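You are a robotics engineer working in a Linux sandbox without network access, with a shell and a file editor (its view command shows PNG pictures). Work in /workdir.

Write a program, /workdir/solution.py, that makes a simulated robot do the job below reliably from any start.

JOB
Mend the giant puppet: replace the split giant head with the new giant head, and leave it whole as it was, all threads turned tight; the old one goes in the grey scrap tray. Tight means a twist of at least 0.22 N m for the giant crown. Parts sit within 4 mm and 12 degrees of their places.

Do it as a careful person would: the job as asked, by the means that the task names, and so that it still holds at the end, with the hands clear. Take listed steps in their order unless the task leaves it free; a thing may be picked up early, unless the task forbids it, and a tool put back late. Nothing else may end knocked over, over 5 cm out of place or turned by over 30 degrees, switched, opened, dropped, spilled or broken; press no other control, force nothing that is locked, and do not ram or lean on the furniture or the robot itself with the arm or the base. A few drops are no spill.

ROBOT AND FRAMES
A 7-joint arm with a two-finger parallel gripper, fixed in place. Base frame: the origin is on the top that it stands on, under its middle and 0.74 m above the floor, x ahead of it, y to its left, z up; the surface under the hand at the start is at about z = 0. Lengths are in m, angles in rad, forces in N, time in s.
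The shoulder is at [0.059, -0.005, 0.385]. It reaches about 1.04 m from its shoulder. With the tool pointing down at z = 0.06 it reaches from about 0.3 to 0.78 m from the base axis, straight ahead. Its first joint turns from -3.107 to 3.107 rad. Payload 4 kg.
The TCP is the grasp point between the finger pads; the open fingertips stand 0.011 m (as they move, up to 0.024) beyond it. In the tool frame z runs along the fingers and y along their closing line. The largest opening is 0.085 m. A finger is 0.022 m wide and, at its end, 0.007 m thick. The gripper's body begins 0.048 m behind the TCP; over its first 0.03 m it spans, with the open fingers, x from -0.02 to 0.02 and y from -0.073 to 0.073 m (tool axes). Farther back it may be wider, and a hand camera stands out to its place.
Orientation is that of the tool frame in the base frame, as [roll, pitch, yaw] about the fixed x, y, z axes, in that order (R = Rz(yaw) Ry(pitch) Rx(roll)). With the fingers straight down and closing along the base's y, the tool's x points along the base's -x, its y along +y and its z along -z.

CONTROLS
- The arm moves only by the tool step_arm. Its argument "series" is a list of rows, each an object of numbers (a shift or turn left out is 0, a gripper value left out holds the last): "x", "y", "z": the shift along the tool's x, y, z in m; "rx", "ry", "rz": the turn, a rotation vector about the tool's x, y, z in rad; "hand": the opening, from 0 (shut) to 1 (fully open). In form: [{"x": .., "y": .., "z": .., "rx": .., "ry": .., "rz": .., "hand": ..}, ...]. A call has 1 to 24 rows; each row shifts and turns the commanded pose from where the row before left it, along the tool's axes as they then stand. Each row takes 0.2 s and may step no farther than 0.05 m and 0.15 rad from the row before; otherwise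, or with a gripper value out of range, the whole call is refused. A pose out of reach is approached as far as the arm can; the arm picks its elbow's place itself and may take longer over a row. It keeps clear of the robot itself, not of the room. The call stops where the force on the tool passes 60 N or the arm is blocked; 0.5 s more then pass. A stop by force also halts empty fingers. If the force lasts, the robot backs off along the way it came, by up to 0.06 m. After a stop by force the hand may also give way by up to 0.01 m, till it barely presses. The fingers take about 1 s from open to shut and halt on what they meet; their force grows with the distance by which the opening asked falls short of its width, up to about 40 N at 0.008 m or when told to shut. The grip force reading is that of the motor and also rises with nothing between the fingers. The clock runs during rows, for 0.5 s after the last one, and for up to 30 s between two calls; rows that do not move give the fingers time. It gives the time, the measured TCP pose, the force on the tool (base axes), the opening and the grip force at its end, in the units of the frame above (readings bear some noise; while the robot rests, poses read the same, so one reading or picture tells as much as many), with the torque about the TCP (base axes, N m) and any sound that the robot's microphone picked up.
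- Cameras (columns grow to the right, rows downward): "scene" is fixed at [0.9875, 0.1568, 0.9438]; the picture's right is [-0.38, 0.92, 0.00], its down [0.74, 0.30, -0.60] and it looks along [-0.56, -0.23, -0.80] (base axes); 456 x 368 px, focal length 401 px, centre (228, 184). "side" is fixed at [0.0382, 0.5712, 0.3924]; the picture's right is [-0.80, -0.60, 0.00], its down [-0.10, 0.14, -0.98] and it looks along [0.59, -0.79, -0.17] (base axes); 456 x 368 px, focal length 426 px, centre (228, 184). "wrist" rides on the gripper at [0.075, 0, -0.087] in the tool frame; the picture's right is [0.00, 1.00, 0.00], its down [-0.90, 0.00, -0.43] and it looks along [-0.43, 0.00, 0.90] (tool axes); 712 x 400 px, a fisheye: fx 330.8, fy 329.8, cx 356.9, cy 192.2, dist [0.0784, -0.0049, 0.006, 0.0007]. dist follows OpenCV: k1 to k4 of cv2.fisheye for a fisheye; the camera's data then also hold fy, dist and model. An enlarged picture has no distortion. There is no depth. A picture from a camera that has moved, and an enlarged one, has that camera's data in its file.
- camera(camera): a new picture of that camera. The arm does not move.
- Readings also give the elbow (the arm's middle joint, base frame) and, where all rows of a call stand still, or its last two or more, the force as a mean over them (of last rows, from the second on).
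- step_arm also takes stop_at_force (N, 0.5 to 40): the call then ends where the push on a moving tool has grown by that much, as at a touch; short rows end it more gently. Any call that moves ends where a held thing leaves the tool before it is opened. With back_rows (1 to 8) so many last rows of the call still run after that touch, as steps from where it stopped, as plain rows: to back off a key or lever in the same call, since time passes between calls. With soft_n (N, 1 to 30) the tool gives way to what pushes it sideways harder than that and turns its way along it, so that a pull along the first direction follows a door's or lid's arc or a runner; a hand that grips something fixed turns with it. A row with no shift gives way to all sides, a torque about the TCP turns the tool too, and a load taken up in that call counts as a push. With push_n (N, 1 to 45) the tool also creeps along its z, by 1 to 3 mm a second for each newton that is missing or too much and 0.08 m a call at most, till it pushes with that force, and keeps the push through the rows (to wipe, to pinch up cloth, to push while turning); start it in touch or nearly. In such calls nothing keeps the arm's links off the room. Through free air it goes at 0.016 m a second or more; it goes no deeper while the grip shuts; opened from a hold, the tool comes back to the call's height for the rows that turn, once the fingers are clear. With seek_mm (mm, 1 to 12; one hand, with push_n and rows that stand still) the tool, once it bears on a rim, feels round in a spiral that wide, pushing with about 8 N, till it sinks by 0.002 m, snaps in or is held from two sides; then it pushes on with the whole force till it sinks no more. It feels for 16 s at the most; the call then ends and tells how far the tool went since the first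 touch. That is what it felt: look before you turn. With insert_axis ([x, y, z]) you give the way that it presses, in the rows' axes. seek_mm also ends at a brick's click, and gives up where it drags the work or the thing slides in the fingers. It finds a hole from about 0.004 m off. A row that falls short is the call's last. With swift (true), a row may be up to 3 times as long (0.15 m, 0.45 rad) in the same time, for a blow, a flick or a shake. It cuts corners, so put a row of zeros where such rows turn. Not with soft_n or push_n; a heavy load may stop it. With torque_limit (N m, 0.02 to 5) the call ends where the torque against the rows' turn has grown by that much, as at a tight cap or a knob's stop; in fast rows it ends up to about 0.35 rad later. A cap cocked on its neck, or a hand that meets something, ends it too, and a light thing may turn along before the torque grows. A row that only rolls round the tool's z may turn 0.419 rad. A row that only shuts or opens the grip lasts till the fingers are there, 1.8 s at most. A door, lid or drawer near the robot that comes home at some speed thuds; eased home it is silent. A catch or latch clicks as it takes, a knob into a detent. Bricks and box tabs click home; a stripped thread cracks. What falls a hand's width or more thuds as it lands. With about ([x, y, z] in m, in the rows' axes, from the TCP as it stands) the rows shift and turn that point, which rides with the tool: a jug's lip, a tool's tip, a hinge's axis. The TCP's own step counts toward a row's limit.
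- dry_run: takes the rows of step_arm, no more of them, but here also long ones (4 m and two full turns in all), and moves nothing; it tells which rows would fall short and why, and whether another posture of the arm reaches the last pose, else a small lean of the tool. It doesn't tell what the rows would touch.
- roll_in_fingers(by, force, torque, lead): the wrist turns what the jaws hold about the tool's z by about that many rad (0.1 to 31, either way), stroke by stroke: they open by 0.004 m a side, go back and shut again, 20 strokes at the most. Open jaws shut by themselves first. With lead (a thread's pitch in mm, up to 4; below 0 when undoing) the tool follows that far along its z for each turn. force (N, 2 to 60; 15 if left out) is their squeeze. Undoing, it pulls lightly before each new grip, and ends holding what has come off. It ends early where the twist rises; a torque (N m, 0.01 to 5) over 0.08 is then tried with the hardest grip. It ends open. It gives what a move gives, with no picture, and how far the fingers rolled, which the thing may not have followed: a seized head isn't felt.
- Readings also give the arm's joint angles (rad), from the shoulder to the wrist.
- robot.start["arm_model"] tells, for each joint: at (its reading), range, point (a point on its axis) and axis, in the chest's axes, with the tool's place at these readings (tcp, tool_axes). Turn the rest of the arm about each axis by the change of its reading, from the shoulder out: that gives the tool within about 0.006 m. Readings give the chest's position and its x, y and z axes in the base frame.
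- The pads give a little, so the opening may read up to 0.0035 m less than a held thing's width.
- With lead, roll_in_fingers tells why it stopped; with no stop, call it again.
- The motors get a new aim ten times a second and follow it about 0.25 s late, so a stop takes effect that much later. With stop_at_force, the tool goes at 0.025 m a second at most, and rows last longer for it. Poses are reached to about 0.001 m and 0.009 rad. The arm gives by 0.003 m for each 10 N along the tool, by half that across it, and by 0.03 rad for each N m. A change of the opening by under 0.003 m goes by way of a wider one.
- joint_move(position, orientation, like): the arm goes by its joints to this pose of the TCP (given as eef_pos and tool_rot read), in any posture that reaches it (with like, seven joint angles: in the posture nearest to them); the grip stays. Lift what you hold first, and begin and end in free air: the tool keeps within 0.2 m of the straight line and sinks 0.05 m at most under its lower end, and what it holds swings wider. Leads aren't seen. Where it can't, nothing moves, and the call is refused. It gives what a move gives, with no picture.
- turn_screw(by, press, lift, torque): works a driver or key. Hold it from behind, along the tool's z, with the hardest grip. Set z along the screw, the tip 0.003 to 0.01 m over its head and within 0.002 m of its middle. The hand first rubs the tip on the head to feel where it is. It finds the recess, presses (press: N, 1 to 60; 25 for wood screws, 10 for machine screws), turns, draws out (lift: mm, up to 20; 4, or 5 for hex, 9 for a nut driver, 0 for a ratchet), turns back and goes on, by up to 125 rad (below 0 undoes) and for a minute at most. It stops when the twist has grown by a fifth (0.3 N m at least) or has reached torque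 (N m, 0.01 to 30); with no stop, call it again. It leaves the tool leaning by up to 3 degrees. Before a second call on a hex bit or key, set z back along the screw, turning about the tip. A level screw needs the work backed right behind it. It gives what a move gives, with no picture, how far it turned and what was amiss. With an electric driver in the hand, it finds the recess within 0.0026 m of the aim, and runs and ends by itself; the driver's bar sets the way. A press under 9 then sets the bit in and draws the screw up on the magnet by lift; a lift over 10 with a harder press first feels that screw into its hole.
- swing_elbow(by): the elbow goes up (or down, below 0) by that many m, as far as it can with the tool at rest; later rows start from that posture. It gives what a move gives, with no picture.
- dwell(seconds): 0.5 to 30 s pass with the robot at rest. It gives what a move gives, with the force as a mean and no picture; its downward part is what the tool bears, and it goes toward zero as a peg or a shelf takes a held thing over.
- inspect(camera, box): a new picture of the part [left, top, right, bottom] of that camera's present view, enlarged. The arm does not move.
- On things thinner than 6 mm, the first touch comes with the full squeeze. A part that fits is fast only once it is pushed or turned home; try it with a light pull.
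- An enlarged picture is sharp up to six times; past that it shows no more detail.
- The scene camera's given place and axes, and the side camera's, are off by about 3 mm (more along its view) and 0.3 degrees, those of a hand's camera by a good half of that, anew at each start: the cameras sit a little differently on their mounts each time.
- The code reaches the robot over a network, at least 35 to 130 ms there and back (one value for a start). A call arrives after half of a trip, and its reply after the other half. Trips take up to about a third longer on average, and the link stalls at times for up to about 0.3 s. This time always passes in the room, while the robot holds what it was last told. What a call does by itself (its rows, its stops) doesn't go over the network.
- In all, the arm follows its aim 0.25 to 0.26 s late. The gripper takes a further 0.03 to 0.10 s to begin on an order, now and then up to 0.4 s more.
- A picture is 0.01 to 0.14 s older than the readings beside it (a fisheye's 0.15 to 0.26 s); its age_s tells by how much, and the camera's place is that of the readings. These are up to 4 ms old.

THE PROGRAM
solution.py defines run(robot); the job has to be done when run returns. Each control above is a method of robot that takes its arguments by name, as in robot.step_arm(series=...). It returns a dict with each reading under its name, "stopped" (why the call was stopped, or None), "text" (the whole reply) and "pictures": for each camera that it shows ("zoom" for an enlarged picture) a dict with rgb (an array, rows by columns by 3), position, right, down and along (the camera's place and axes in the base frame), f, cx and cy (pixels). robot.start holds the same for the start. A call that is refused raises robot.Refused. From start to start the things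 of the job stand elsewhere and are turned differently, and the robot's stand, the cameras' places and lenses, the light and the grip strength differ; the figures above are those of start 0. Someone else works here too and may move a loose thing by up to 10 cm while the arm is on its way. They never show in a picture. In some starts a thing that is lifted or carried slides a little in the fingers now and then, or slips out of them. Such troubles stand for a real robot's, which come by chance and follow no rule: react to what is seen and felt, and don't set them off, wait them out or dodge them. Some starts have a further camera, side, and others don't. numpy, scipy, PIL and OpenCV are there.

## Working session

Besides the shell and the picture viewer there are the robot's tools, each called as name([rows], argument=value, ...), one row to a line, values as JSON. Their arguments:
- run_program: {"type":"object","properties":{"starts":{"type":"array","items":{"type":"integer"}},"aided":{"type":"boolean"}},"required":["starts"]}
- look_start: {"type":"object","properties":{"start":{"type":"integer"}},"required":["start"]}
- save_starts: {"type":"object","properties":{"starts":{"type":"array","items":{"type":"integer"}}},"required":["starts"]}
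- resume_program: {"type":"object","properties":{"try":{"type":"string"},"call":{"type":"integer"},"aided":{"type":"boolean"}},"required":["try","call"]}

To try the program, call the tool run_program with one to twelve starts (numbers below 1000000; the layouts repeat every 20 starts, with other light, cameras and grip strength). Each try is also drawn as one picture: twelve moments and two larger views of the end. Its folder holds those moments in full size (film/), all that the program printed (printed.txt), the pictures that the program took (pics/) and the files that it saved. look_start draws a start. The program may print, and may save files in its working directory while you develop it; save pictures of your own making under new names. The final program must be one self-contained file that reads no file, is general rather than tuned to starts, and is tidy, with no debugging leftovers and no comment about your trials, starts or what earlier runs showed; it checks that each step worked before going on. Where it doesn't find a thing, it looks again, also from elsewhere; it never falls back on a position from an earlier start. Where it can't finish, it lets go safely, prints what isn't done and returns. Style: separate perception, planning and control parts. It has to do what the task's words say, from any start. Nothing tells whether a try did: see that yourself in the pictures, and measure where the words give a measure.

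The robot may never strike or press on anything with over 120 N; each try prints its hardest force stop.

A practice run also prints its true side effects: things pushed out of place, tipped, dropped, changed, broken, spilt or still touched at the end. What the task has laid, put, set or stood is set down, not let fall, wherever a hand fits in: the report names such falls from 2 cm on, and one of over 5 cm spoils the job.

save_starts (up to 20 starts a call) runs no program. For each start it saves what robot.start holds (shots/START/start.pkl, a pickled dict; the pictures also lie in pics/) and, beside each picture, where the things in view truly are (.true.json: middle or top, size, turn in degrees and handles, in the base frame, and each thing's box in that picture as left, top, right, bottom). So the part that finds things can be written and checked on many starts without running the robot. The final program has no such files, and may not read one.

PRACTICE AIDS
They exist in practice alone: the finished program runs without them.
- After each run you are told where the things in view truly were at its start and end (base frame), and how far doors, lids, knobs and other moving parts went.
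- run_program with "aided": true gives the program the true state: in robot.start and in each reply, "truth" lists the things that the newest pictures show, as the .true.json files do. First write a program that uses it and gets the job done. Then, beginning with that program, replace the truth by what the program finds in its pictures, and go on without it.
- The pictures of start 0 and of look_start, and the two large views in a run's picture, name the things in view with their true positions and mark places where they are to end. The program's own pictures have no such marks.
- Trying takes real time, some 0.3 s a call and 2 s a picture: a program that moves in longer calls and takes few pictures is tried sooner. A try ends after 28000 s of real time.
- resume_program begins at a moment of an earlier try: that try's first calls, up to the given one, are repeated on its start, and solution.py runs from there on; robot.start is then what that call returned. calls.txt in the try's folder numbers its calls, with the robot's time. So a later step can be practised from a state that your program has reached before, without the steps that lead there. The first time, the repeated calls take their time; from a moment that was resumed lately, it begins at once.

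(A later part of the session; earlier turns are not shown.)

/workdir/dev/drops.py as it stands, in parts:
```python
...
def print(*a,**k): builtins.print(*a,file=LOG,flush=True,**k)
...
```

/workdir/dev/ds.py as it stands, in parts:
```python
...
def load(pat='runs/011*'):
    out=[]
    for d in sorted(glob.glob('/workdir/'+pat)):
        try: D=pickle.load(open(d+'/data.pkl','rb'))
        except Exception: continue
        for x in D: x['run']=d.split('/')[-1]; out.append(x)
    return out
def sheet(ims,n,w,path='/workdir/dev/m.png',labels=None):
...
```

View /workdir/dev/m.png

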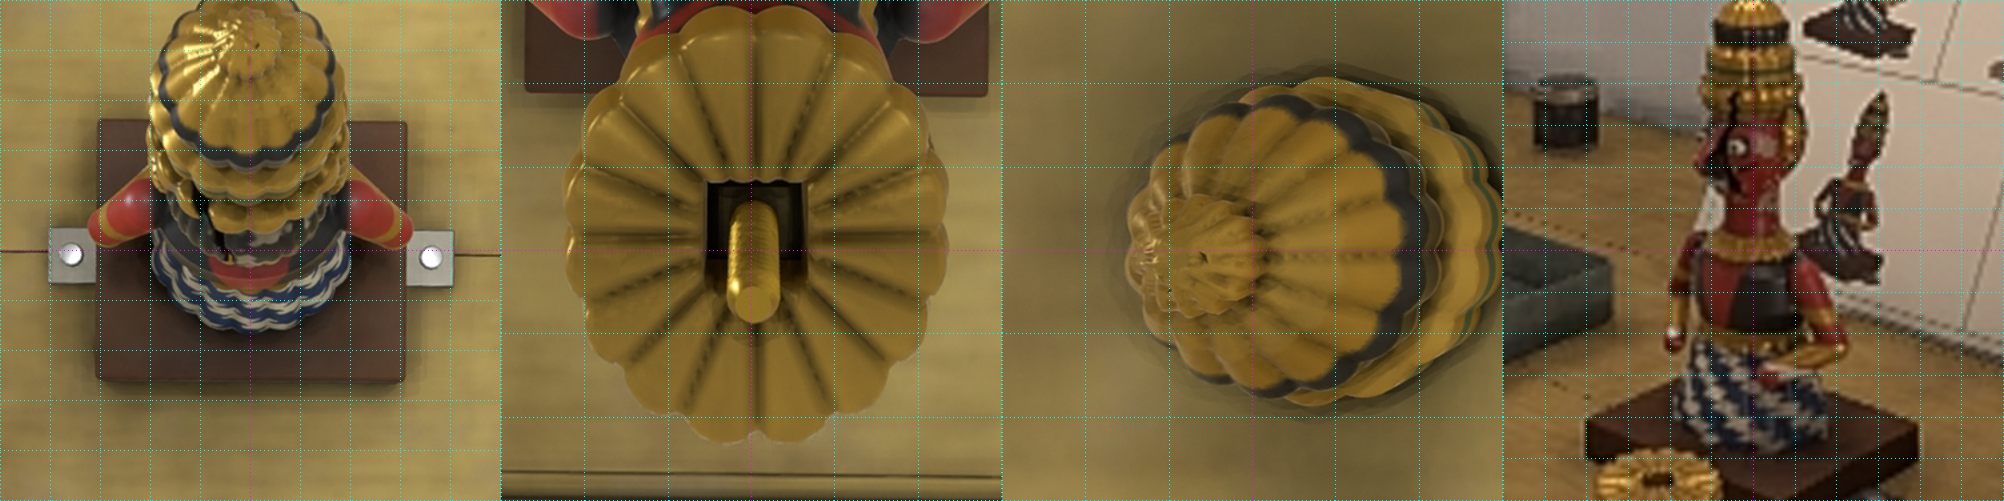

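```bash
cd /workdir; ls; ls dev runs; cat dev/aided.py
```

```text
dev
pics
runs
shots
solution.py
start0
dev:
aided.py
base.py
drops.py
ds.py
geo.py
log.txt
m.png
mont.py
ov.py
ov_scene.png
ov_side.png
ov_wrist.png
pr.sh

runs:
002_start0
003_start0
004_start0
005_start0
006_start0
007_start0
008_start0
009_start0
009_start5
010_start5
011_start1
011_start10
011_start12
011_start15
011_start16
011_start17
011_start2
011_start3
011_start4
011_start6
011_start7
011_start8
012_start0
012_start11
012_start13
012_start14
012_start18
012_start19
012_start24
012_start9
import numpy as np, cv2, pickle
from scipy.spatial.transform import Rotation as Rot
LOG=open('log.txt','w')
import builtins
def print(*a,**k): builtins.print(*a,file=LOG,flush=True,**k)
UP=np.array([0,0,1.])
def wrap(a): return (a+np.pi)%(2*np.pi)-np.pi
def unit(a): return np.array([np.cos(a),np.sin(a),0.])
def hand_axes(yaw, lean=0.0):
    return Rot.from_euler('z', yaw).as_matrix() @ np.diag([1., -1., -1.]) @ Rot.from_euler('y', lean).as_matrix()
def yaw_of(R): return np.arctan2(R[0,1],-R[1,1])
def project(pic, P):
    d=np.atleast_2d(P)-pic['position']
    x,y,z=d@pic['right'],d@pic['down'],d@pic['along']
    if pic.get('model')=='fisheye':
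        r=np.hypot(x,y); th=np.arctan2(r,z); k=pic['dist']
        s=th*(1+k[0]*th**2+k[1]*th**4+k[2]*th**6+k[3]*th**8)/np.maximum(r,1e-9)
        return np.stack([pic['cx']+pic['f']*x*s,pic['cy']+pic['fy']*y*s],-1)
    return np.stack([pic['cx']+pic['f']*x/z,pic['cy']+pic['f']*y/z],-1)
class Arm:
    def __init__(s, robot):
        s.r=robot; s.last=robot.start; s.T={}; s.data=[]; s.note(robot.start)
        s.shoulder=np.array(robot.start['chest position'])+robot.start['arm_model']['point'][1]
        s.aim=s.p; s.aimR=s.R; s.n=0
    def note(s,o):
        for t in o.get('truth',[]):
            k=t['name']+(' top' if 'top' in t else '')
            if k in s.T and 'centre' in t and np.linalg.norm(np.subtract(t['centre'],s.T[k]['centre']))>0.015 and k!=getattr(s,'held',None):
                print('  !! MOVED',k,s.T[k]['centre'],s.T[k]['yaw'],'->',t['centre'],t['yaw'],t['tilt'])
            s.T[k]=t
    @property
    def p(s): return np.array(s.last['eef_pos'])
    @property
    def R(s): return Rot.from_euler('xyz', s.last['tool_rot']).as_matrix()
    def call(s,name,**kw):
        o=getattr(s.r,name)(**kw); s.n+=1; s.note(o)
        if 'eef_pos' in o:
            s.last=o
            extra=[l for l in o['text'].split('\n') if not l.startswith(('chest','elbow','clock','eef_pos','tool_rot','wrist_f','ft_t','width','gripper_f','joint','mean f','truth'))]
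            if extra or name!='step_arm': print(' ',s.n,name,o['eef_pos'],o['joint angles'],o['width'],' | '.join(extra)[:200])
        return o
    def sync(s): s.aim,s.aimR=s.p,s.R
    def heading(s,p): return np.arctan2(p[1]-s.shoulder[1],p[0]-s.shoulder[0])
    def reach(s,p,R): return np.linalg.norm(p-0.3095*R[:,2]-s.shoulder)
    def follow(s,poses,hand=None,**kw):
        for i in range(0,len(poses),24):
            rows=[]
            for p,R in poses[i:i+24]:
                v=list(s.aimR.T@(p-s.aim))+list(Rot.from_matrix(s.aimR.T@R).as_rotvec())
                rows.append(dict(zip(['x','y','z','rx','ry','rz'],map(float,v))))
                if hand is not None: rows[-1]['hand']=hand
                s.aim,s.aimR=np.array(p),R
            o=s.call('step_arm',series=rows,**kw)
            if o['stopped'] or 'out of reach' in o['text'] or 'soft_n' in kw or 'push_n' in kw:
                s.sync()
                if o['stopped']: return o
            else:
                s.aim=s.aim+0.3*(s.p-s.aim)
                s.aimR=s.aimR@Rot.from_rotvec(0.3*Rot.from_matrix(s.aimR.T@s.R).as_rotvec()).as_matrix()
        return o
    def line(s,p,R=None,step=0.02,**kw):
        R=s.aimR if R is None else R
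        rv=Rot.from_matrix(s.aimR.T@R).as_rotvec()
        n=max(1,int(np.ceil(max(np.linalg.norm(p-s.aim)/step,np.linalg.norm(rv)/0.12))))
        return s.follow([(s.aim+(p-s.aim)*i/n,s.aimR@Rot.from_rotvec(rv*i/n).as_matrix()) for i in range(1,n+1)],**kw)
    def travel(s,p,R,step=0.03,**kw):
        h0,h1=s.heading(s.aim),s.heading(p); dh=wrap(h1-h0)
        r0,r1=[np.hypot(*(q-s.shoulder)[:2]) for q in (s.aim,p)]
        y0,y1=yaw_of(s.aimR),yaw_of(R)
        q7=s.last['joint angles'][6]; dy=wrap(y1-h1)-(q7+wrap(y0-h0-q7))+dh
        t0,t1=[Rot.from_matrix(hand_axes(y).T@M).as_rotvec() for y,M in ((y0,s.aimR),(y1,R))]
        L=np.linalg.norm([max(r0,r1)*dh,r1-r0,p[2]-s.aim[2]])
        n=max(1,int(np.ceil(max(L/step,(abs(dy)+np.linalg.norm(t1-t0))/0.13))))
        poses=[]
        for t in np.arange(1,n+1)/n:
            q=s.shoulder+(r0+(r1-r0)*t)*unit(h0+dh*t); q[2]=s.aim[2]+(p[2]-s.aim[2])*t
            poses.append((q,hand_axes(y0+dy*t)@Rot.from_rotvec(t0+(t1-t0)*t).as_matrix()))
        return s.follow(poses,**kw)
    def roll(s,ang,rise=0.0,step=0.4,**kw):
        n=max(1,int(np.ceil(abs(ang)/step))); p,R=s.aim,s.aimR
        return s.follow([(p+UP*rise*i/n,R@Rot.from_euler('z',ang*i/n).as_matrix()) for i in range(1,n+1)],**kw)
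    def settle(s,p,R):
        for i in range(4):
            if np.linalg.norm(s.p-p)<0.0007: break
            s.line(p,R)
    def hand(s,h): return s.call('step_arm',series=[{'hand':h}])
    def rest(s): return s.call('step_arm',series=[{}])
    def snap(s,tag,P=None,rad=0.05,cam='wrist'):
        pic=s.call('camera',camera=cam)['pictures'][cam]; z=None
        if P is not None:
            u,v=project(pic,np.array(P,float))[0]; h=pic['f']*rad/np.linalg.norm(np.array(P)-pic['position'])
            H,W=pic['rgb'].shape[:2]
            box=[int(max(0,u-h)),int(max(0,v-h)),int(min(W,u+h)),int(min(H,v+h))]
            if box[2]-box[0]>10 and box[3]-box[1]>10: z=s.call('inspect',camera=cam,box=box)['pictures']['zoom']
        s.data.append(dict(tag=tag,pic=pic,zoom=z,p=s.p,R=s.R,width=s.last['width'],truth=dict(s.T)))
    def pose(s,name):
        t=s.T[name]; y=np.radians(t['yaw']-90); c=np.array(t['centre'])
        if 'head' in name: c=c-0.0042*unit(y)
        c[2]=t['foot_top_z'][0]
        return c,y
    def inhand(s,name,tag):
        t=s.T[name]; print(tag,name,'in hand',np.round(1000*s.R.T@(np.array(t['centre'])-s.p),1),'yaw',round(np.degrees(wrap(np.radians(t['yaw'])-yaw_of(s.R)))),'tilt',t['tilt'],'w',s.last['width'],'z',s.p[2])
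SAFE=0.29
def run(robot):
    a=Arm(robot)
    try: job(a,robot)
    finally: pickle.dump(a.data,open('data.pkl','wb'))
def lift(a,z=SAFE,**kw): return a.line(np.r_[a.aim[:2],z],**kw)
def lost(a,name):
    if a.last['width']<0.035:
        a.held=None
        a.call('dwell',seconds=2); a.snap('lost'); a.snap('lost',cam='scene'); print('!! LOST',name,a.T[name]); return True
def job(a,robot):
    sc=robot.start['pictures']['scene']
    look=sc['position']-sc['along']*(sc['position'][2]-0.05)/sc['along'][2]
    h=a.heading(look); p=a.shoulder+0.50*unit(h); p[2]=0.48; R=hand_axes(h,0.42)
    print('look',look.round(2),np.degrees(h).round())
    a.call('joint_move',position=list(p),orientation=list(Rot.from_matrix(R).as_euler('xyz')),like=[h,0.1,0,1.5,0,1.1,0]); a.sync()
    a.snap('survey'); a.snap('scene',cam='scene')
    c,_=a.pose('giant crown'); c[2]=0; _,face=a.pose('split giant head'); h=a.heading(c)
    for dy,tag in ((-1.2,'crownA'),(0,'crownB'),(1.2,'crownC')):
        a.travel(c+0.33*UP if dy<0 else c+0.275*UP,hand_axes(h+dy))
        if dy<0: a.snap('puppet',c+0.1*UP,0.13); a.line(c+0.275*UP)
        a.rest(); a.snap(tag,c+0.205*UP,0.045)
    R=hand_axes(h-1.5); a.travel(c+0.275*UP,R)
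    a.line(c+0.209*UP,step=0.01); a.held='giant crown'
    z=0.209
    for i in range(14):
        a.settle(c+z*UP,R); a.hand(0)
        if i==0: a.snap('crown_home',a.p,0.045)
        o=a.roll(-3.0,0.00048); z+=0.00048
        print('undo',i,o['eef_pos'],o['wrist_force'],o['ft_torque'],o['joint angles'],o['width'],a.T['giant crown']['yaw'],a.T['giant crown']['foot_top_z'])
        if i>=7:
            z0=a.p[2]; o=a.line(a.aim+0.008*UP,step=0.001,stop_at_force=5)
            if not o['stopped']: break
            a.line(np.r_[a.aim[:2],z0])
        a.hand(0.72); a.roll(3.0)
    a.rest(); a.inhand('giant crown','off')
    lift(a,0.25,step=0.005,stop_at_force=10); a.snap('crown_held',a.p,0.045); a.inhand('giant crown','lifted')
    if lost(a,'giant crown'): return
    # park
    obst=[(c,0.16),(a.pose('new giant head')[0],0.14),(np.array(a.T['grey scrap tray top']['top']),0.19)]
    if 'blue paint tin' in a.T: obst.append((np.array(a.T['blue paint tin']['centre']),0.12))
    best=None
    for r in np.arange(0.16,0.3,0.02):
        for an in np.radians(np.arange(-90,91,10)):
            q=c+r*unit(face+an)
            if all(np.hypot(*(q-o)[:2])>=d-1e-6 for o,d in obst) and 0.32<np.hypot(*(q-a.shoulder)[:2])<0.62:
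                k=r+0.01*abs(an)
                if best is None or k<best[0]: best=(k,q)
    park=best[1]; R=hand_axes(a.heading(park))
    a.travel(park+0.25*UP,R); a.snap('park'); a.inhand('giant crown','over park')
    if lost(a,'giant crown'): return
    a.line(park+0.04*UP); a.inhand('giant crown','low'); a.line(park+0.012*UP,step=0.002,stop_at_force=4)
    if lost(a,'giant crown'): return
    a.hand(1); lift(a,0.10); a.rest(); a.snap('crown_table',park+0.02*UP,0.045); a.held=None
    lift(a,0.26)
    # old head
    a.travel(c+0.235*UP,hand_axes(face)); a.rest(); a.snap('old_top',c+0.17*UP,0.05)
    R=hand_axes(face,0.35); a.line(c+0.235*UP,R); a.line(c+0.172*UP,step=0.01); a.settle(c+0.172*UP,R); a.hand(0); a.held='split giant head'
    a.snap('old_home',a.p,0.05); a.inhand('split giant head','home')
    lift(a,0.275,step=0.005,stop_at_force=15,soft_n=3); a.snap('old_held',a.p,0.05); a.inhand('split giant head','lifted')
    if lost(a,'split giant head'): return
    for i in range(3):
        t=np.array(a.T['grey scrap tray top']['top']); R=hand_axes(a.heading(t),0.35)
        a.travel(t+0.22*UP,R); a.snap('tray'); a.inhand('split giant head','over tray')
        if lost(a,'split giant head'): return
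        if np.linalg.norm(t-a.T['grey scrap tray top']['top'])<0.01: break
    a.line(t+0.08*UP); a.snap('tray_low'); a.line(t+0.04*UP,step=0.002,stop_at_force=4)
    if lost(a,'split giant head'): return
    a.hand(0.85); lift(a,0.14); a.hand(1); a.snap('old_tray',t+0.06*UP,0.06); a.held=None; lift(a,0.26)
    # new head
    for i in range(3):
        n,nose=a.pose('new giant head'); h=a.heading(n)
        a.travel(n+0.26*UP,hand_axes(h)); a.snap('new_far',n+0.05*UP,0.1)
        n,nose=a.pose('new giant head')
        flip=abs(wrap(nose-h))>np.pi/2; yaw=nose+np.pi*flip
        lean=next(l for l in (0,.1,-.1,.2,-.2,.3,-.3,.4,-.4) if min(a.reach(n+z*UP,hand_axes(yaw,l)) for z in (.06,.09))>0.255)
        R=hand_axes(yaw,lean); a.travel(n+0.22*UP,R); a.line(n+0.125*UP); a.rest(); a.snap('new_near',n+0.06*UP,0.05)
        if np.linalg.norm(n-a.pose('new giant head')[0])<0.004: break
        lift(a,0.26)
    a.line(n+0.06*UP,step=0.01); a.settle(n+0.06*UP,R); a.hand(0); a.held='new giant head'; a.snap('new_grip',a.p,0.05); a.inhand('new giant head','grip lean %s flip %s'%(lean,flip))
    lift(a,0.275); a.inhand('new giant head','lifted')
    if lost(a,'new giant head'): return
    R=hand_axes(face+np.pi*flip,lean); a.travel(c+0.275*UP,R); a.rest(); a.snap('new_held',a.p,0.05); a.inhand('new giant head','over post')
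    if lost(a,'new giant head'): return
    a.line(c+0.247*UP,step=0.004,stop_at_force=5); a.settle(c+0.247*UP,R)
    for i in range(4):
        a.line(c+0.165*UP,step=0.003,stop_at_force=8,soft_n=2); a.inhand('new giant head','insert'); print(a.last['wrist_force'],a.last['ft_torque'])
        if a.p[2]<0.178: break
    a.hand(1); a.line(c+0.235*UP); a.line(c+0.235*UP,hand_axes(face+np.pi*flip)); a.rest(); a.snap('new_home',c+0.17*UP,0.05); a.held=None
    lift(a,0.26)
    for i in range(3):
        k,_=a.pose('giant crown'); R=hand_axes(a.heading(k)); a.travel(k+0.26*UP,R); a.snap('crown_far',k+0.02*UP,0.1)
        a.line(k+0.09*UP); a.rest(); a.snap('crown_near',k+0.02*UP,0.045)
        if np.linalg.norm(k-a.pose('giant crown')[0])<0.004: break
        lift(a,0.26)
    a.line(k+0.024*UP,step=0.01); a.settle(k+0.024*UP,R); a.hand(0); a.held='giant crown'; a.inhand('giant crown','grip')
    lift(a,0.245); a.inhand('giant crown','lifted')
    if lost(a,'giant crown'): return
    R=hand_axes(a.heading(c)+1.5); a.travel(c+0.245*UP,R); a.line(c+0.228*UP,step=0.005); a.settle(c+0.228*UP,R); a.snap('crown_held2',a.p,0.045); a.inhand('giant crown','over stud')
    if lost(a,'giant crown'): return
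    a.line(c+0.2*UP,step=0.002,stop_at_force=3); a.inhand('giant crown','on stud')
    a.call('step_arm',series=[{}]*4,push_n=4); a.inhand('giant crown','pushed')
    z=a.p[2]
    for i in range(14):
        y0=yaw_of(a.R)
        o=a.roll(3.0,-0.00048,step=0.3 if i<7 else 0.1,torque_limit=0.15,**({'push_n':4} if i<2 else {})); z-=0.00048
        print('do',i,o['eef_pos'],o['wrist_force'],o['ft_torque'],round((y0-yaw_of(a.R))%(2*np.pi),2),o['width'],a.T['giant crown']['yaw'],a.T['giant crown']['foot_top_z'])
        if o['stopped']: break
        a.hand(0.72); a.travel(c+z*UP,R); a.settle(c+z*UP,R); a.hand(0)
    for i in range(14):
        o=a.roll(0.03); print(o['ft_torque'][2],a.T['giant crown']['yaw'],end='; ')
    a.hand(1); lift(a,0.275); a.snap('done',c+0.205*UP,0.045); print(a.T['giant crown'],a.T['new giant head'])
```

```bash
cd /workdir; cat dev/ds.py dev/geo.py dev/mont.py dev/pr.sh; cat dev/drops.py | tail -120
```

```text
import pickle,glob,numpy as np,cv2
def load(pat='runs/011*'):
    out=[]
    for d in sorted(glob.glob('/workdir/'+pat)):
        try: D=pickle.load(open(d+'/data.pkl','rb'))
        except Exception: continue
        for x in D: x['run']=d.split('/')[-1]; out.append(x)
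    return out
def sheet(ims,n,w,path='/workdir/dev/m.png',labels=None):
    o=[]
    for k,i in enumerate(ims):
        if i.ndim==2: i=np.dstack([i]*3)
        i=cv2.resize(np.ascontiguousarray(i[...,::-1]).astype(np.uint8),(w,int(i.shape[0]*w/i.shape[1])),interpolation=cv2.INTER_AREA)
        if labels: cv2.putText(i,str(labels[k]),(3,12),0,.4,(0,255,255),1)
        o.append(i)
    H=max(i.shape[0] for i in o)
    o=[cv2.copyMakeBorder(i,0,H-i.shape[0],0,0,0) for i in o]
    while len(o)%n: o.append(o[0]*0)
    cv2.imwrite(path,np.vstack([np.hstack(o[i:i+n]) for i in range(0,len(o),n)]))
from ds import *
from aided import project,unit,UP
def rect(pic,o,ex,ey,half,res):
    g=np.arange(-half,half+1e-9,res); X,Y=np.meshgrid(g,-g)
    P=o+X[...,None]*ex+Y[...,None]*ey
    uv=project(pic,P.reshape(-1,3)).reshape(*X.shape,2).astype(np.float32)-0.5
    return cv2.remap(pic['rgb'],uv[...,0],uv[...,1],cv2.INTER_CUBIC)
def grid(im,half,res,step):
    im=im.copy()
    for t in np.arange(-half,half+1e-9,step):
        k=int(round((t+half)/res)); 
        if k<im.shape[0]:
            c=(0,255,255) if abs(t)>1e-6 else (255,0,255)
            im[k,::4]=c; im[::4,k]=c
    return im
import sys,cv2,numpy as np
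out=sys.argv[1]; n=int(sys.argv[2]); sc=float(sys.argv[3])
ims=[]
for f in sys.argv[4:]:
    i=cv2.imread(f); i=cv2.resize(i,None,fx=sc,fy=sc,interpolation=cv2.INTER_CUBIC if sc>1 else cv2.INTER_AREA)
    cv2.putText(i,'/'.join(f.split('/')[-3::2]),(3,12),0,.4,(0,255,255),1); ims.append(i)
H=max(i.shape[0] for i in ims);W=max(i.shape[1] for i in ims)
ims=[cv2.copyMakeBorder(i,0,H-i.shape[0],0,W-i.shape[1],0) for i in ims]
while len(ims)%n: ims.append(ims[0]*0)
cv2.imwrite(out,np.vstack([np.hstack(ims[i:i+n]) for i in range(0,len(ims),n)]))
d=${1:-$(ls -d /workdir/runs/* | tail -1)}; echo $d; cat $d/printed.txt | sed 's/ | joints allow[^|]*//; s/ | joint angles[^|]*//; s/wrist_force/F/; s/ft_torque/T/; s/gripper_force/g/; s/eef_pos/p/; s/tool_rot/r/' | cut -c1-${2:-420}
    def line(s,p,R=None,step=0.02,**kw):
        R=s.aimR if R is None else R
        rv=Rot.from_matrix(s.aimR.T@R).as_rotvec()
        n=max(1,int(np.ceil(max(np.linalg.norm(p-s.aim)/step,np.linalg.norm(rv)/0.12))))
        return s.follow([(s.aim+(p-s.aim)*i/n,s.aimR@Rot.from_rotvec(rv*i/n).as_matrix()) for i in range(1,n+1)],**kw)
    def travel(s,p,R,step=0.03,**kw):
        h0,h1=s.heading(s.aim),s.heading(p); dh=wrap(h1-h0)
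        r0,r1=[np.hypot(*(q-s.shoulder)[:2]) for q in (s.aim,p)]
        y0,y1=yaw_of(s.aimR),yaw_of(R)
        q7=s.last['joint angles'][6]; dy=wrap(y1-h1)-(q7+wrap(y0-h0-q7))+dh
        t0,t1=[Rot.from_matrix(hand_axes(y).T@M).as_rotvec() for y,M in ((y0,s.aimR),(y1,R))]
        L=np.linalg.norm([max(r0,r1)*dh,r1-r0,p[2]-s.aim[2]])
        n=max(1,int(np.ceil(max(L/step,(abs(dy)+np.linalg.norm(t1-t0))/0.13))))
        poses=[]
        for t in np.arange(1,n+1)/n:
            q=s.shoulder+(r0+(r1-r0)*t)*unit(h0+dh*t); q[2]=s.aim[2]+(p[2]-s.aim[2])*t
            poses.append((q,hand_axes(y0+dy*t)@Rot.from_rotvec(t0+(t1-t0)*t).as_matrix()))
        return s.follow(poses,**kw)
    def roll(s,ang,rise=0.0,step=0.4,**kw):
        n=max(1,int(np.ceil(abs(ang)/step))); p,R=s.aim,s.aimR
        return s.follow([(p+UP*rise*i/n,R@Rot.from_euler('z',ang*i/n).as_matrix()) for i in range(1,n+1)],**kw)
    def settle(s,p,R):
        for i in range(4):
            if np.linalg.norm(s.p-p)<0.0007: break
            s.line(p,R)
    def hand(s,h): return s.call('step_arm',series=[{'hand':h}])
    def rest(s): return s.call('step_arm',series=[{}])
    def snap(s,tag,P=None,rad=0.05,cam='wrist'):
        pic=s.call('camera',camera=cam)['pictures'][cam]; z=None
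        if P is not None:
            u,v=project(pic,np.array(P,float))[0]; h=pic['f']*rad/np.linalg.norm(np.array(P)-pic['position'])
            H,W=pic['rgb'].shape[:2]
            box=[int(max(0,u-h)),int(max(0,v-h)),int(min(W,u+h)),int(min(H,v+h))]
            if box[2]-box[0]>10 and box[3]-box[1]>10: z=s.call('inspect',camera=cam,box=box)['pictures']['zoom']
        s.data.append(dict(tag=tag,pic=pic,zoom=z,p=s.p,R=s.R,width=s.last['width'],truth=dict(s.T)))
    def pose(s,name):
        t=s.T[name]; y=np.radians(t['yaw']-90); c=np.array(t['centre'])
        if 'head' in name: c=c-0.0042*unit(y)
        c[2]=t['foot_top_z'][0]
        return c,y
    def inhand(s,name,tag):
        t=s.T[name]; print(tag,name,'in hand',np.round(1000*s.R.T@(np.array(t['centre'])-s.p),1),'yaw',round(np.degrees(wrap(np.radians(t['yaw'])-yaw_of(s.R)))),'tilt',t['tilt'],'w',s.last['width'],'z',s.p[2])
SAFE=0.29
def run(robot):
    a=Arm(robot)
    try: job(a,robot)
    finally: pickle.dump(a.data,open('data.pkl','wb'))
def lift(a,z=SAFE,**kw): return a.line(np.r_[a.aim[:2],z],**kw)
def lost(a,name):
    if a.last['width']<0.035:
        a.held=None
        a.call('dwell',seconds=2); a.snap('lost'); a.snap('lost',cam='scene'); print('!! LOST',name,a.T[name]); return True
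def job(a,robot):
    sc=robot.start['pictures']['scene']
    look=sc['position']-sc['along']*(sc['position'][2]-0.05)/sc['along'][2]
    h=a.heading(look); p=a.shoulder+0.50*unit(h); p[2]=0.48; R=hand_axes(h,0.42)
    print('look',look.round(2),np.degrees(h).round())
    a.call('joint_move',position=list(p),orientation=list(Rot.from_matrix(R).as_euler('xyz')),like=[h,0.1,0,1.5,0,1.1,0]); a.sync()
    a.snap('survey'); a.snap('scene',cam='scene')
    c,_=a.pose('giant crown'); c[2]=0; _,face=a.pose('split giant head'); h=a.heading(c)
    for dy,tag in ((-1.2,'crownA'),(0,'crownB'),(1.2,'crownC')):
        a.travel(c+0.33*UP if dy<0 else c+0.275*UP,hand_axes(h+dy))
        if dy<0: a.snap('puppet',c+0.1*UP,0.13); a.line(c+0.275*UP)
        a.rest(); a.snap(tag,c+0.205*UP,0.045)
    R=hand_axes(h-1.5); a.travel(c+0.275*UP,R)
    a.line(c+0.209*UP,step=0.01); a.held='giant crown'
    z=0.209
    for i in range(14):
        a.settle(c+z*UP,R); a.hand(0)
        if i==0: a.snap('crown_home',a.p,0.045)
        o=a.roll(-3.0,0.00048); z+=0.00048
        print('undo',i,o['eef_pos'],o['wrist_force'],o['ft_torque'],o['joint angles'],o['width'],a.T['giant crown']['yaw'],a.T['giant crown']['foot_top_z'])
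        if i>=7:
            z0=a.p[2]; o=a.line(a.aim+0.008*UP,step=0.001,stop_at_force=5)
            if not o['stopped']: break
            a.line(np.r_[a.aim[:2],z0])
        a.hand(0.72); a.roll(3.0)
    a.rest(); a.inhand('giant crown','off')
    lift(a,0.25,step=0.005,stop_at_force=10); a.snap('crown_held',a.p,0.045); a.inhand('giant crown','lifted')
    if lost(a,'giant crown'): return

    geo=abs(robot.start['eef_pos'][0]-0.3621)<0.001
    rng=np.random.default_rng(int(abs(robot.start['eef_pos'][0])*1e4))
    def show(name,dz):
        if not geo: return
        q=np.array([0.33,0.2,0.39+dz]); h=a.heading(q)
        for an in np.radians([-135,-90,-45,0,45,90,135]):
            a.travel(q,hand_axes(h+an)); a.rest(); a.snap('show '+name,q-dz*UP,0.05,cam='side')
    def drop(name,q):
        R=hand_axes(a.heading(q)+rng.uniform(-1,1),rng.uniform(-.3,.3))
        a.travel(q+0.29*UP,R); a.hand(1); a.call('dwell',seconds=3); a.held=None
        h=a.heading(q); p=a.shoulder+0.45*unit(h); p[2]=0.48
        a.travel(p,hand_axes(h,0.42)); a.snap('drop_survey '+name); a.snap('drop_scene '+name,cam='scene')
        k=np.array(a.T[name]['centre']); print('DROP',name,q.round(3),a.T[name]); h=a.heading(k)
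        if k[2]<0 or not 0.26<np.hypot(*(k-a.shoulder)[:2])<0.66: return
        for an,l,d in ((0,0.3,0.27),(-1.3,0,0.25),(1.3,0,0.25)):
            R=hand_axes(h+an,l); a.travel(k+d*UP-0.03*R[:,0],R); a.rest(); a.snap('drop_far '+name,k,0.08)
        if np.hypot(*(k-c)[:2])>0.15 and (k-c)@unit(face)>-0.05:
            for an in (1.3,0,-1.3):
                R=hand_axes(h+an); a.travel(k+(0.25 if an>1 else 0.1)*UP,R); a.line(k+0.1*UP); a.rest(); a.snap('drop_near '+name,k,0.055)
        lift(a,0.29)
    n,nose=a.pose('new giant head')
    spots=[c+r*unit(face+an) for r in (0.17,0.22,0.27) for an in np.radians(np.arange(-60,61,15))]
    spots=[q for q in spots if 0.33<np.hypot(*(q-a.shoulder)[:2])<0.6 and np.hypot(*(q-n)[:2])>0.12]
    show('giant crown',0.0)
    drop('giant crown',spots[rng.integers(len(spots))])
    n,nose=a.pose('new giant head'); h=a.heading(n)
    flip=abs(wrap(nose-h))>np.pi/2; yaw=nose+np.pi*flip
    lean=next(l for l in (0,.1,-.1,.2,-.2,.3,-.3,.4,-.4) if min(a.reach(n+z*UP,hand_axes(yaw,l)) for z in (.06,.09))>0.255)
    zg=0.082 if geo else 0.06
    R=hand_axes(yaw,lean); a.travel(n+0.29*UP,R); a.line(n+0.11*UP); a.line(n+zg*UP,step=0.01); a.settle(n+zg*UP,R); a.hand(0); a.held='new giant head'; lift(a,0.29)
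    show('new giant head',0.046)
    drop('new giant head',spots[rng.integers(len(spots))])
    R=hand_axes(face); a.travel(c+0.29*UP,R); a.line(c+0.172*UP,step=0.01); a.settle(c+0.172*UP,R); a.hand(0); a.held='split giant head'
    lift(a,0.29,step=0.005,stop_at_force=15,soft_n=3)
    t=np.array(a.T['grey scrap tray top']['top']); t[2]=0; q=c+(t-c)*rng.uniform(0.5,0.8)
    if np.hypot(*(q-a.shoulder)[:2])>0.64: q=spots[-1]
    drop('split giant head',q)
    for an in (-1,1):
        a.travel(c+0.25*UP,hand_axes(a.heading(c)+an)); a.rest(); a.snap('post',c+0.16*UP,0.06)
```

```bash
cd /workdir/dev; cat > v1.py <<'E'
from ds import *
D=load('runs/01[12]*')
S=[d for d in D if d['tag']=='survey']
print(len(S))
sheet([d['pic']['rgb'] for d in S],4,480,labels=[d['run'] for d in S])
E
python v1.py
```

```text
20
```

View /workdir/dev/m.png

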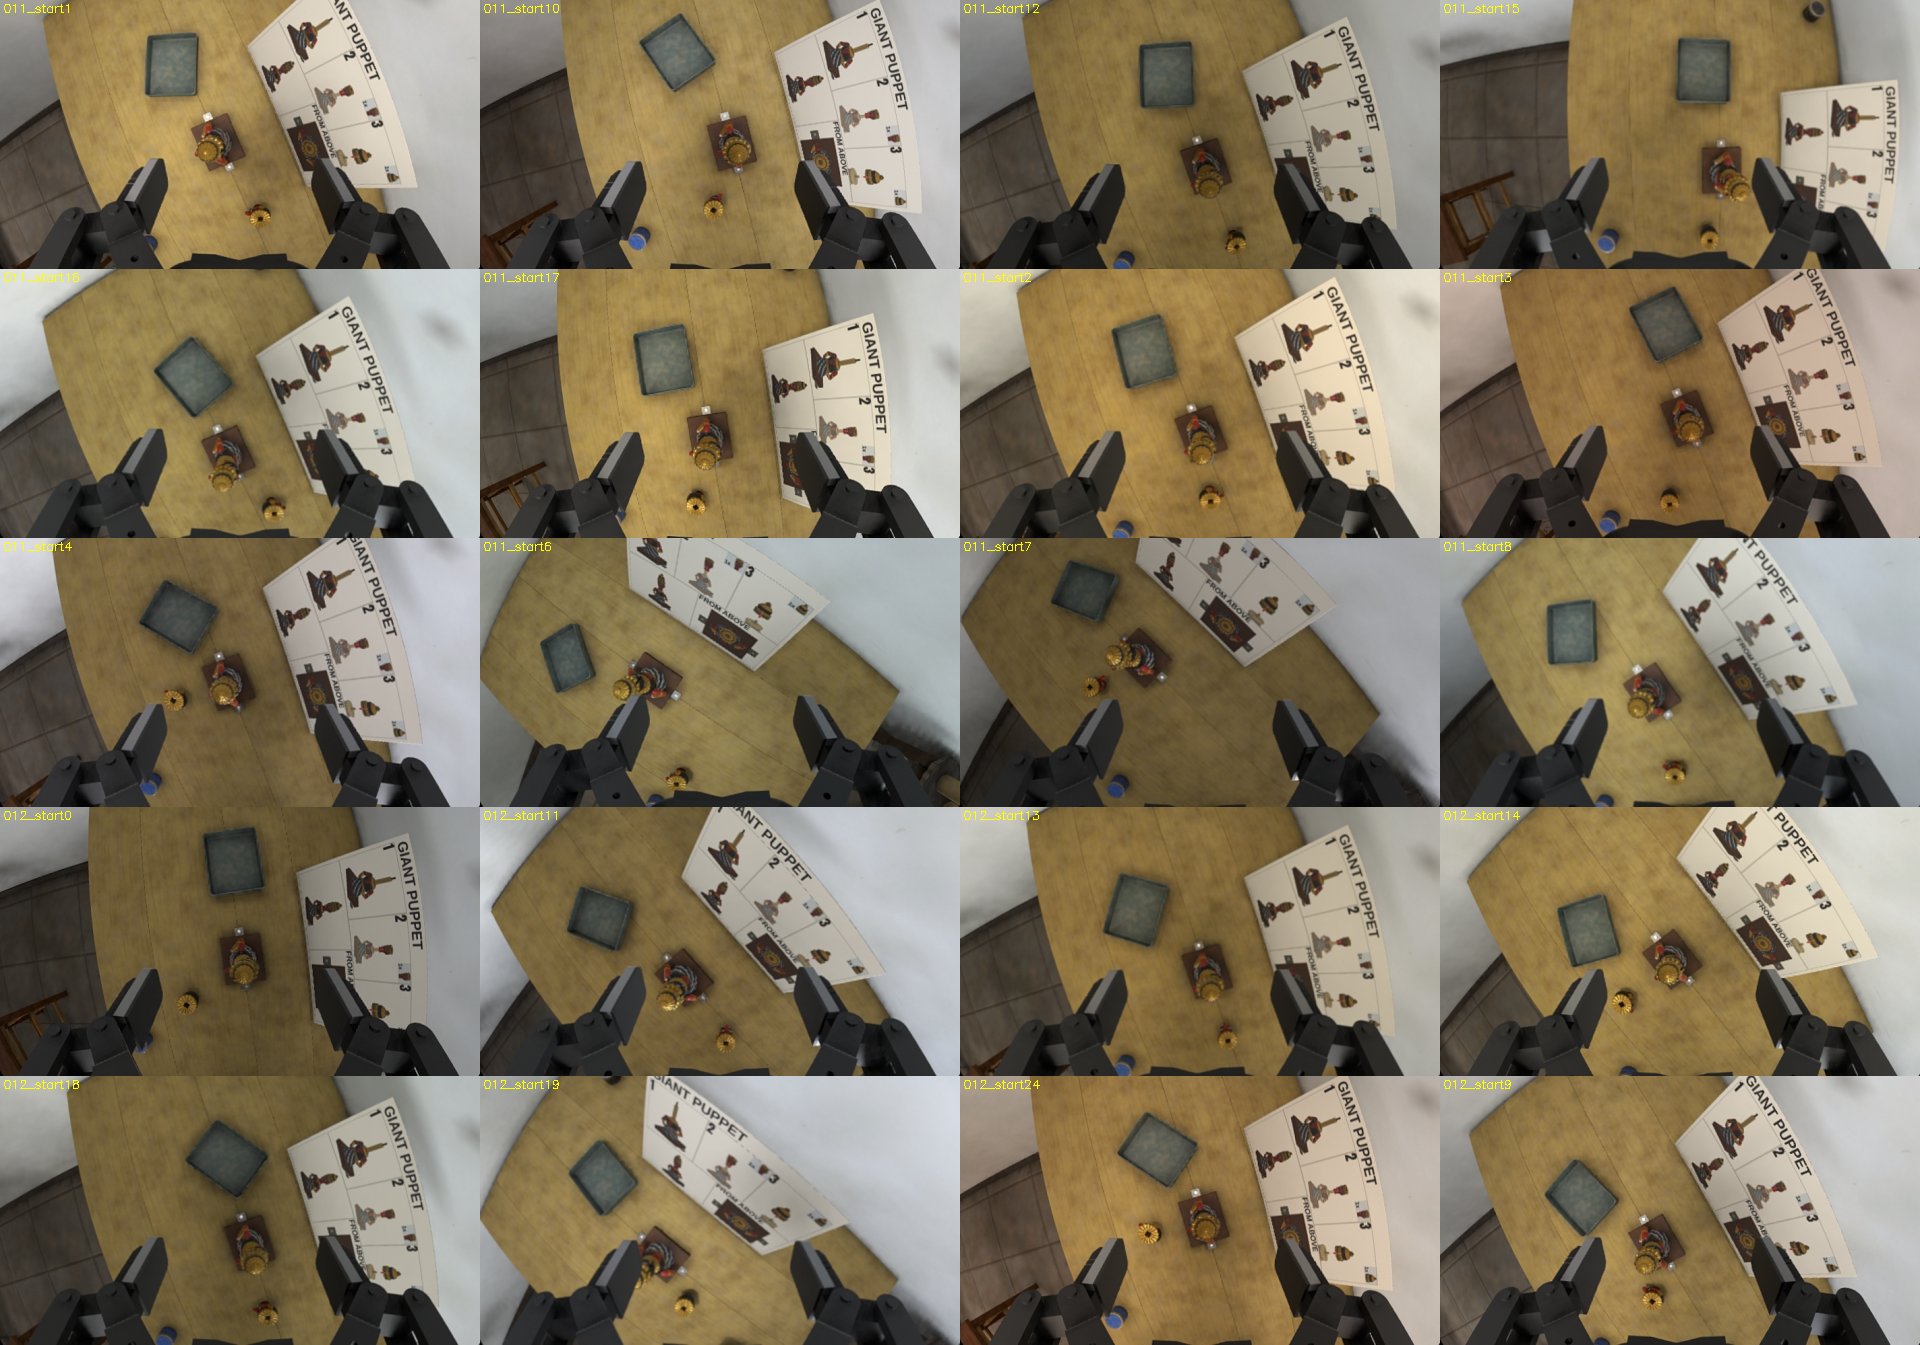

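```bash
cd /workdir/dev; cat > v1.py <<'E'
from ds import *
D=load('runs/011*')
tags=['crownA','crownB','crown_held','crown_table','old_top','old_held','new_far','new_near','new_grip','new_held','new_home','crown_held2']
ims=[];lab=[]
for r in ['011_start1','011_start8','011_start12']:
    for t in tags:
        x=[d for d in D if d['run']==r and d['tag']==t and d['zoom'] is not None]
        if x: ims.append(x[-1]['zoom']['rgb']); lab.append(r+' '+t)
sheet(ims,6,320,labels=lab)
E
python v1.py
```

```text
(no output)
```

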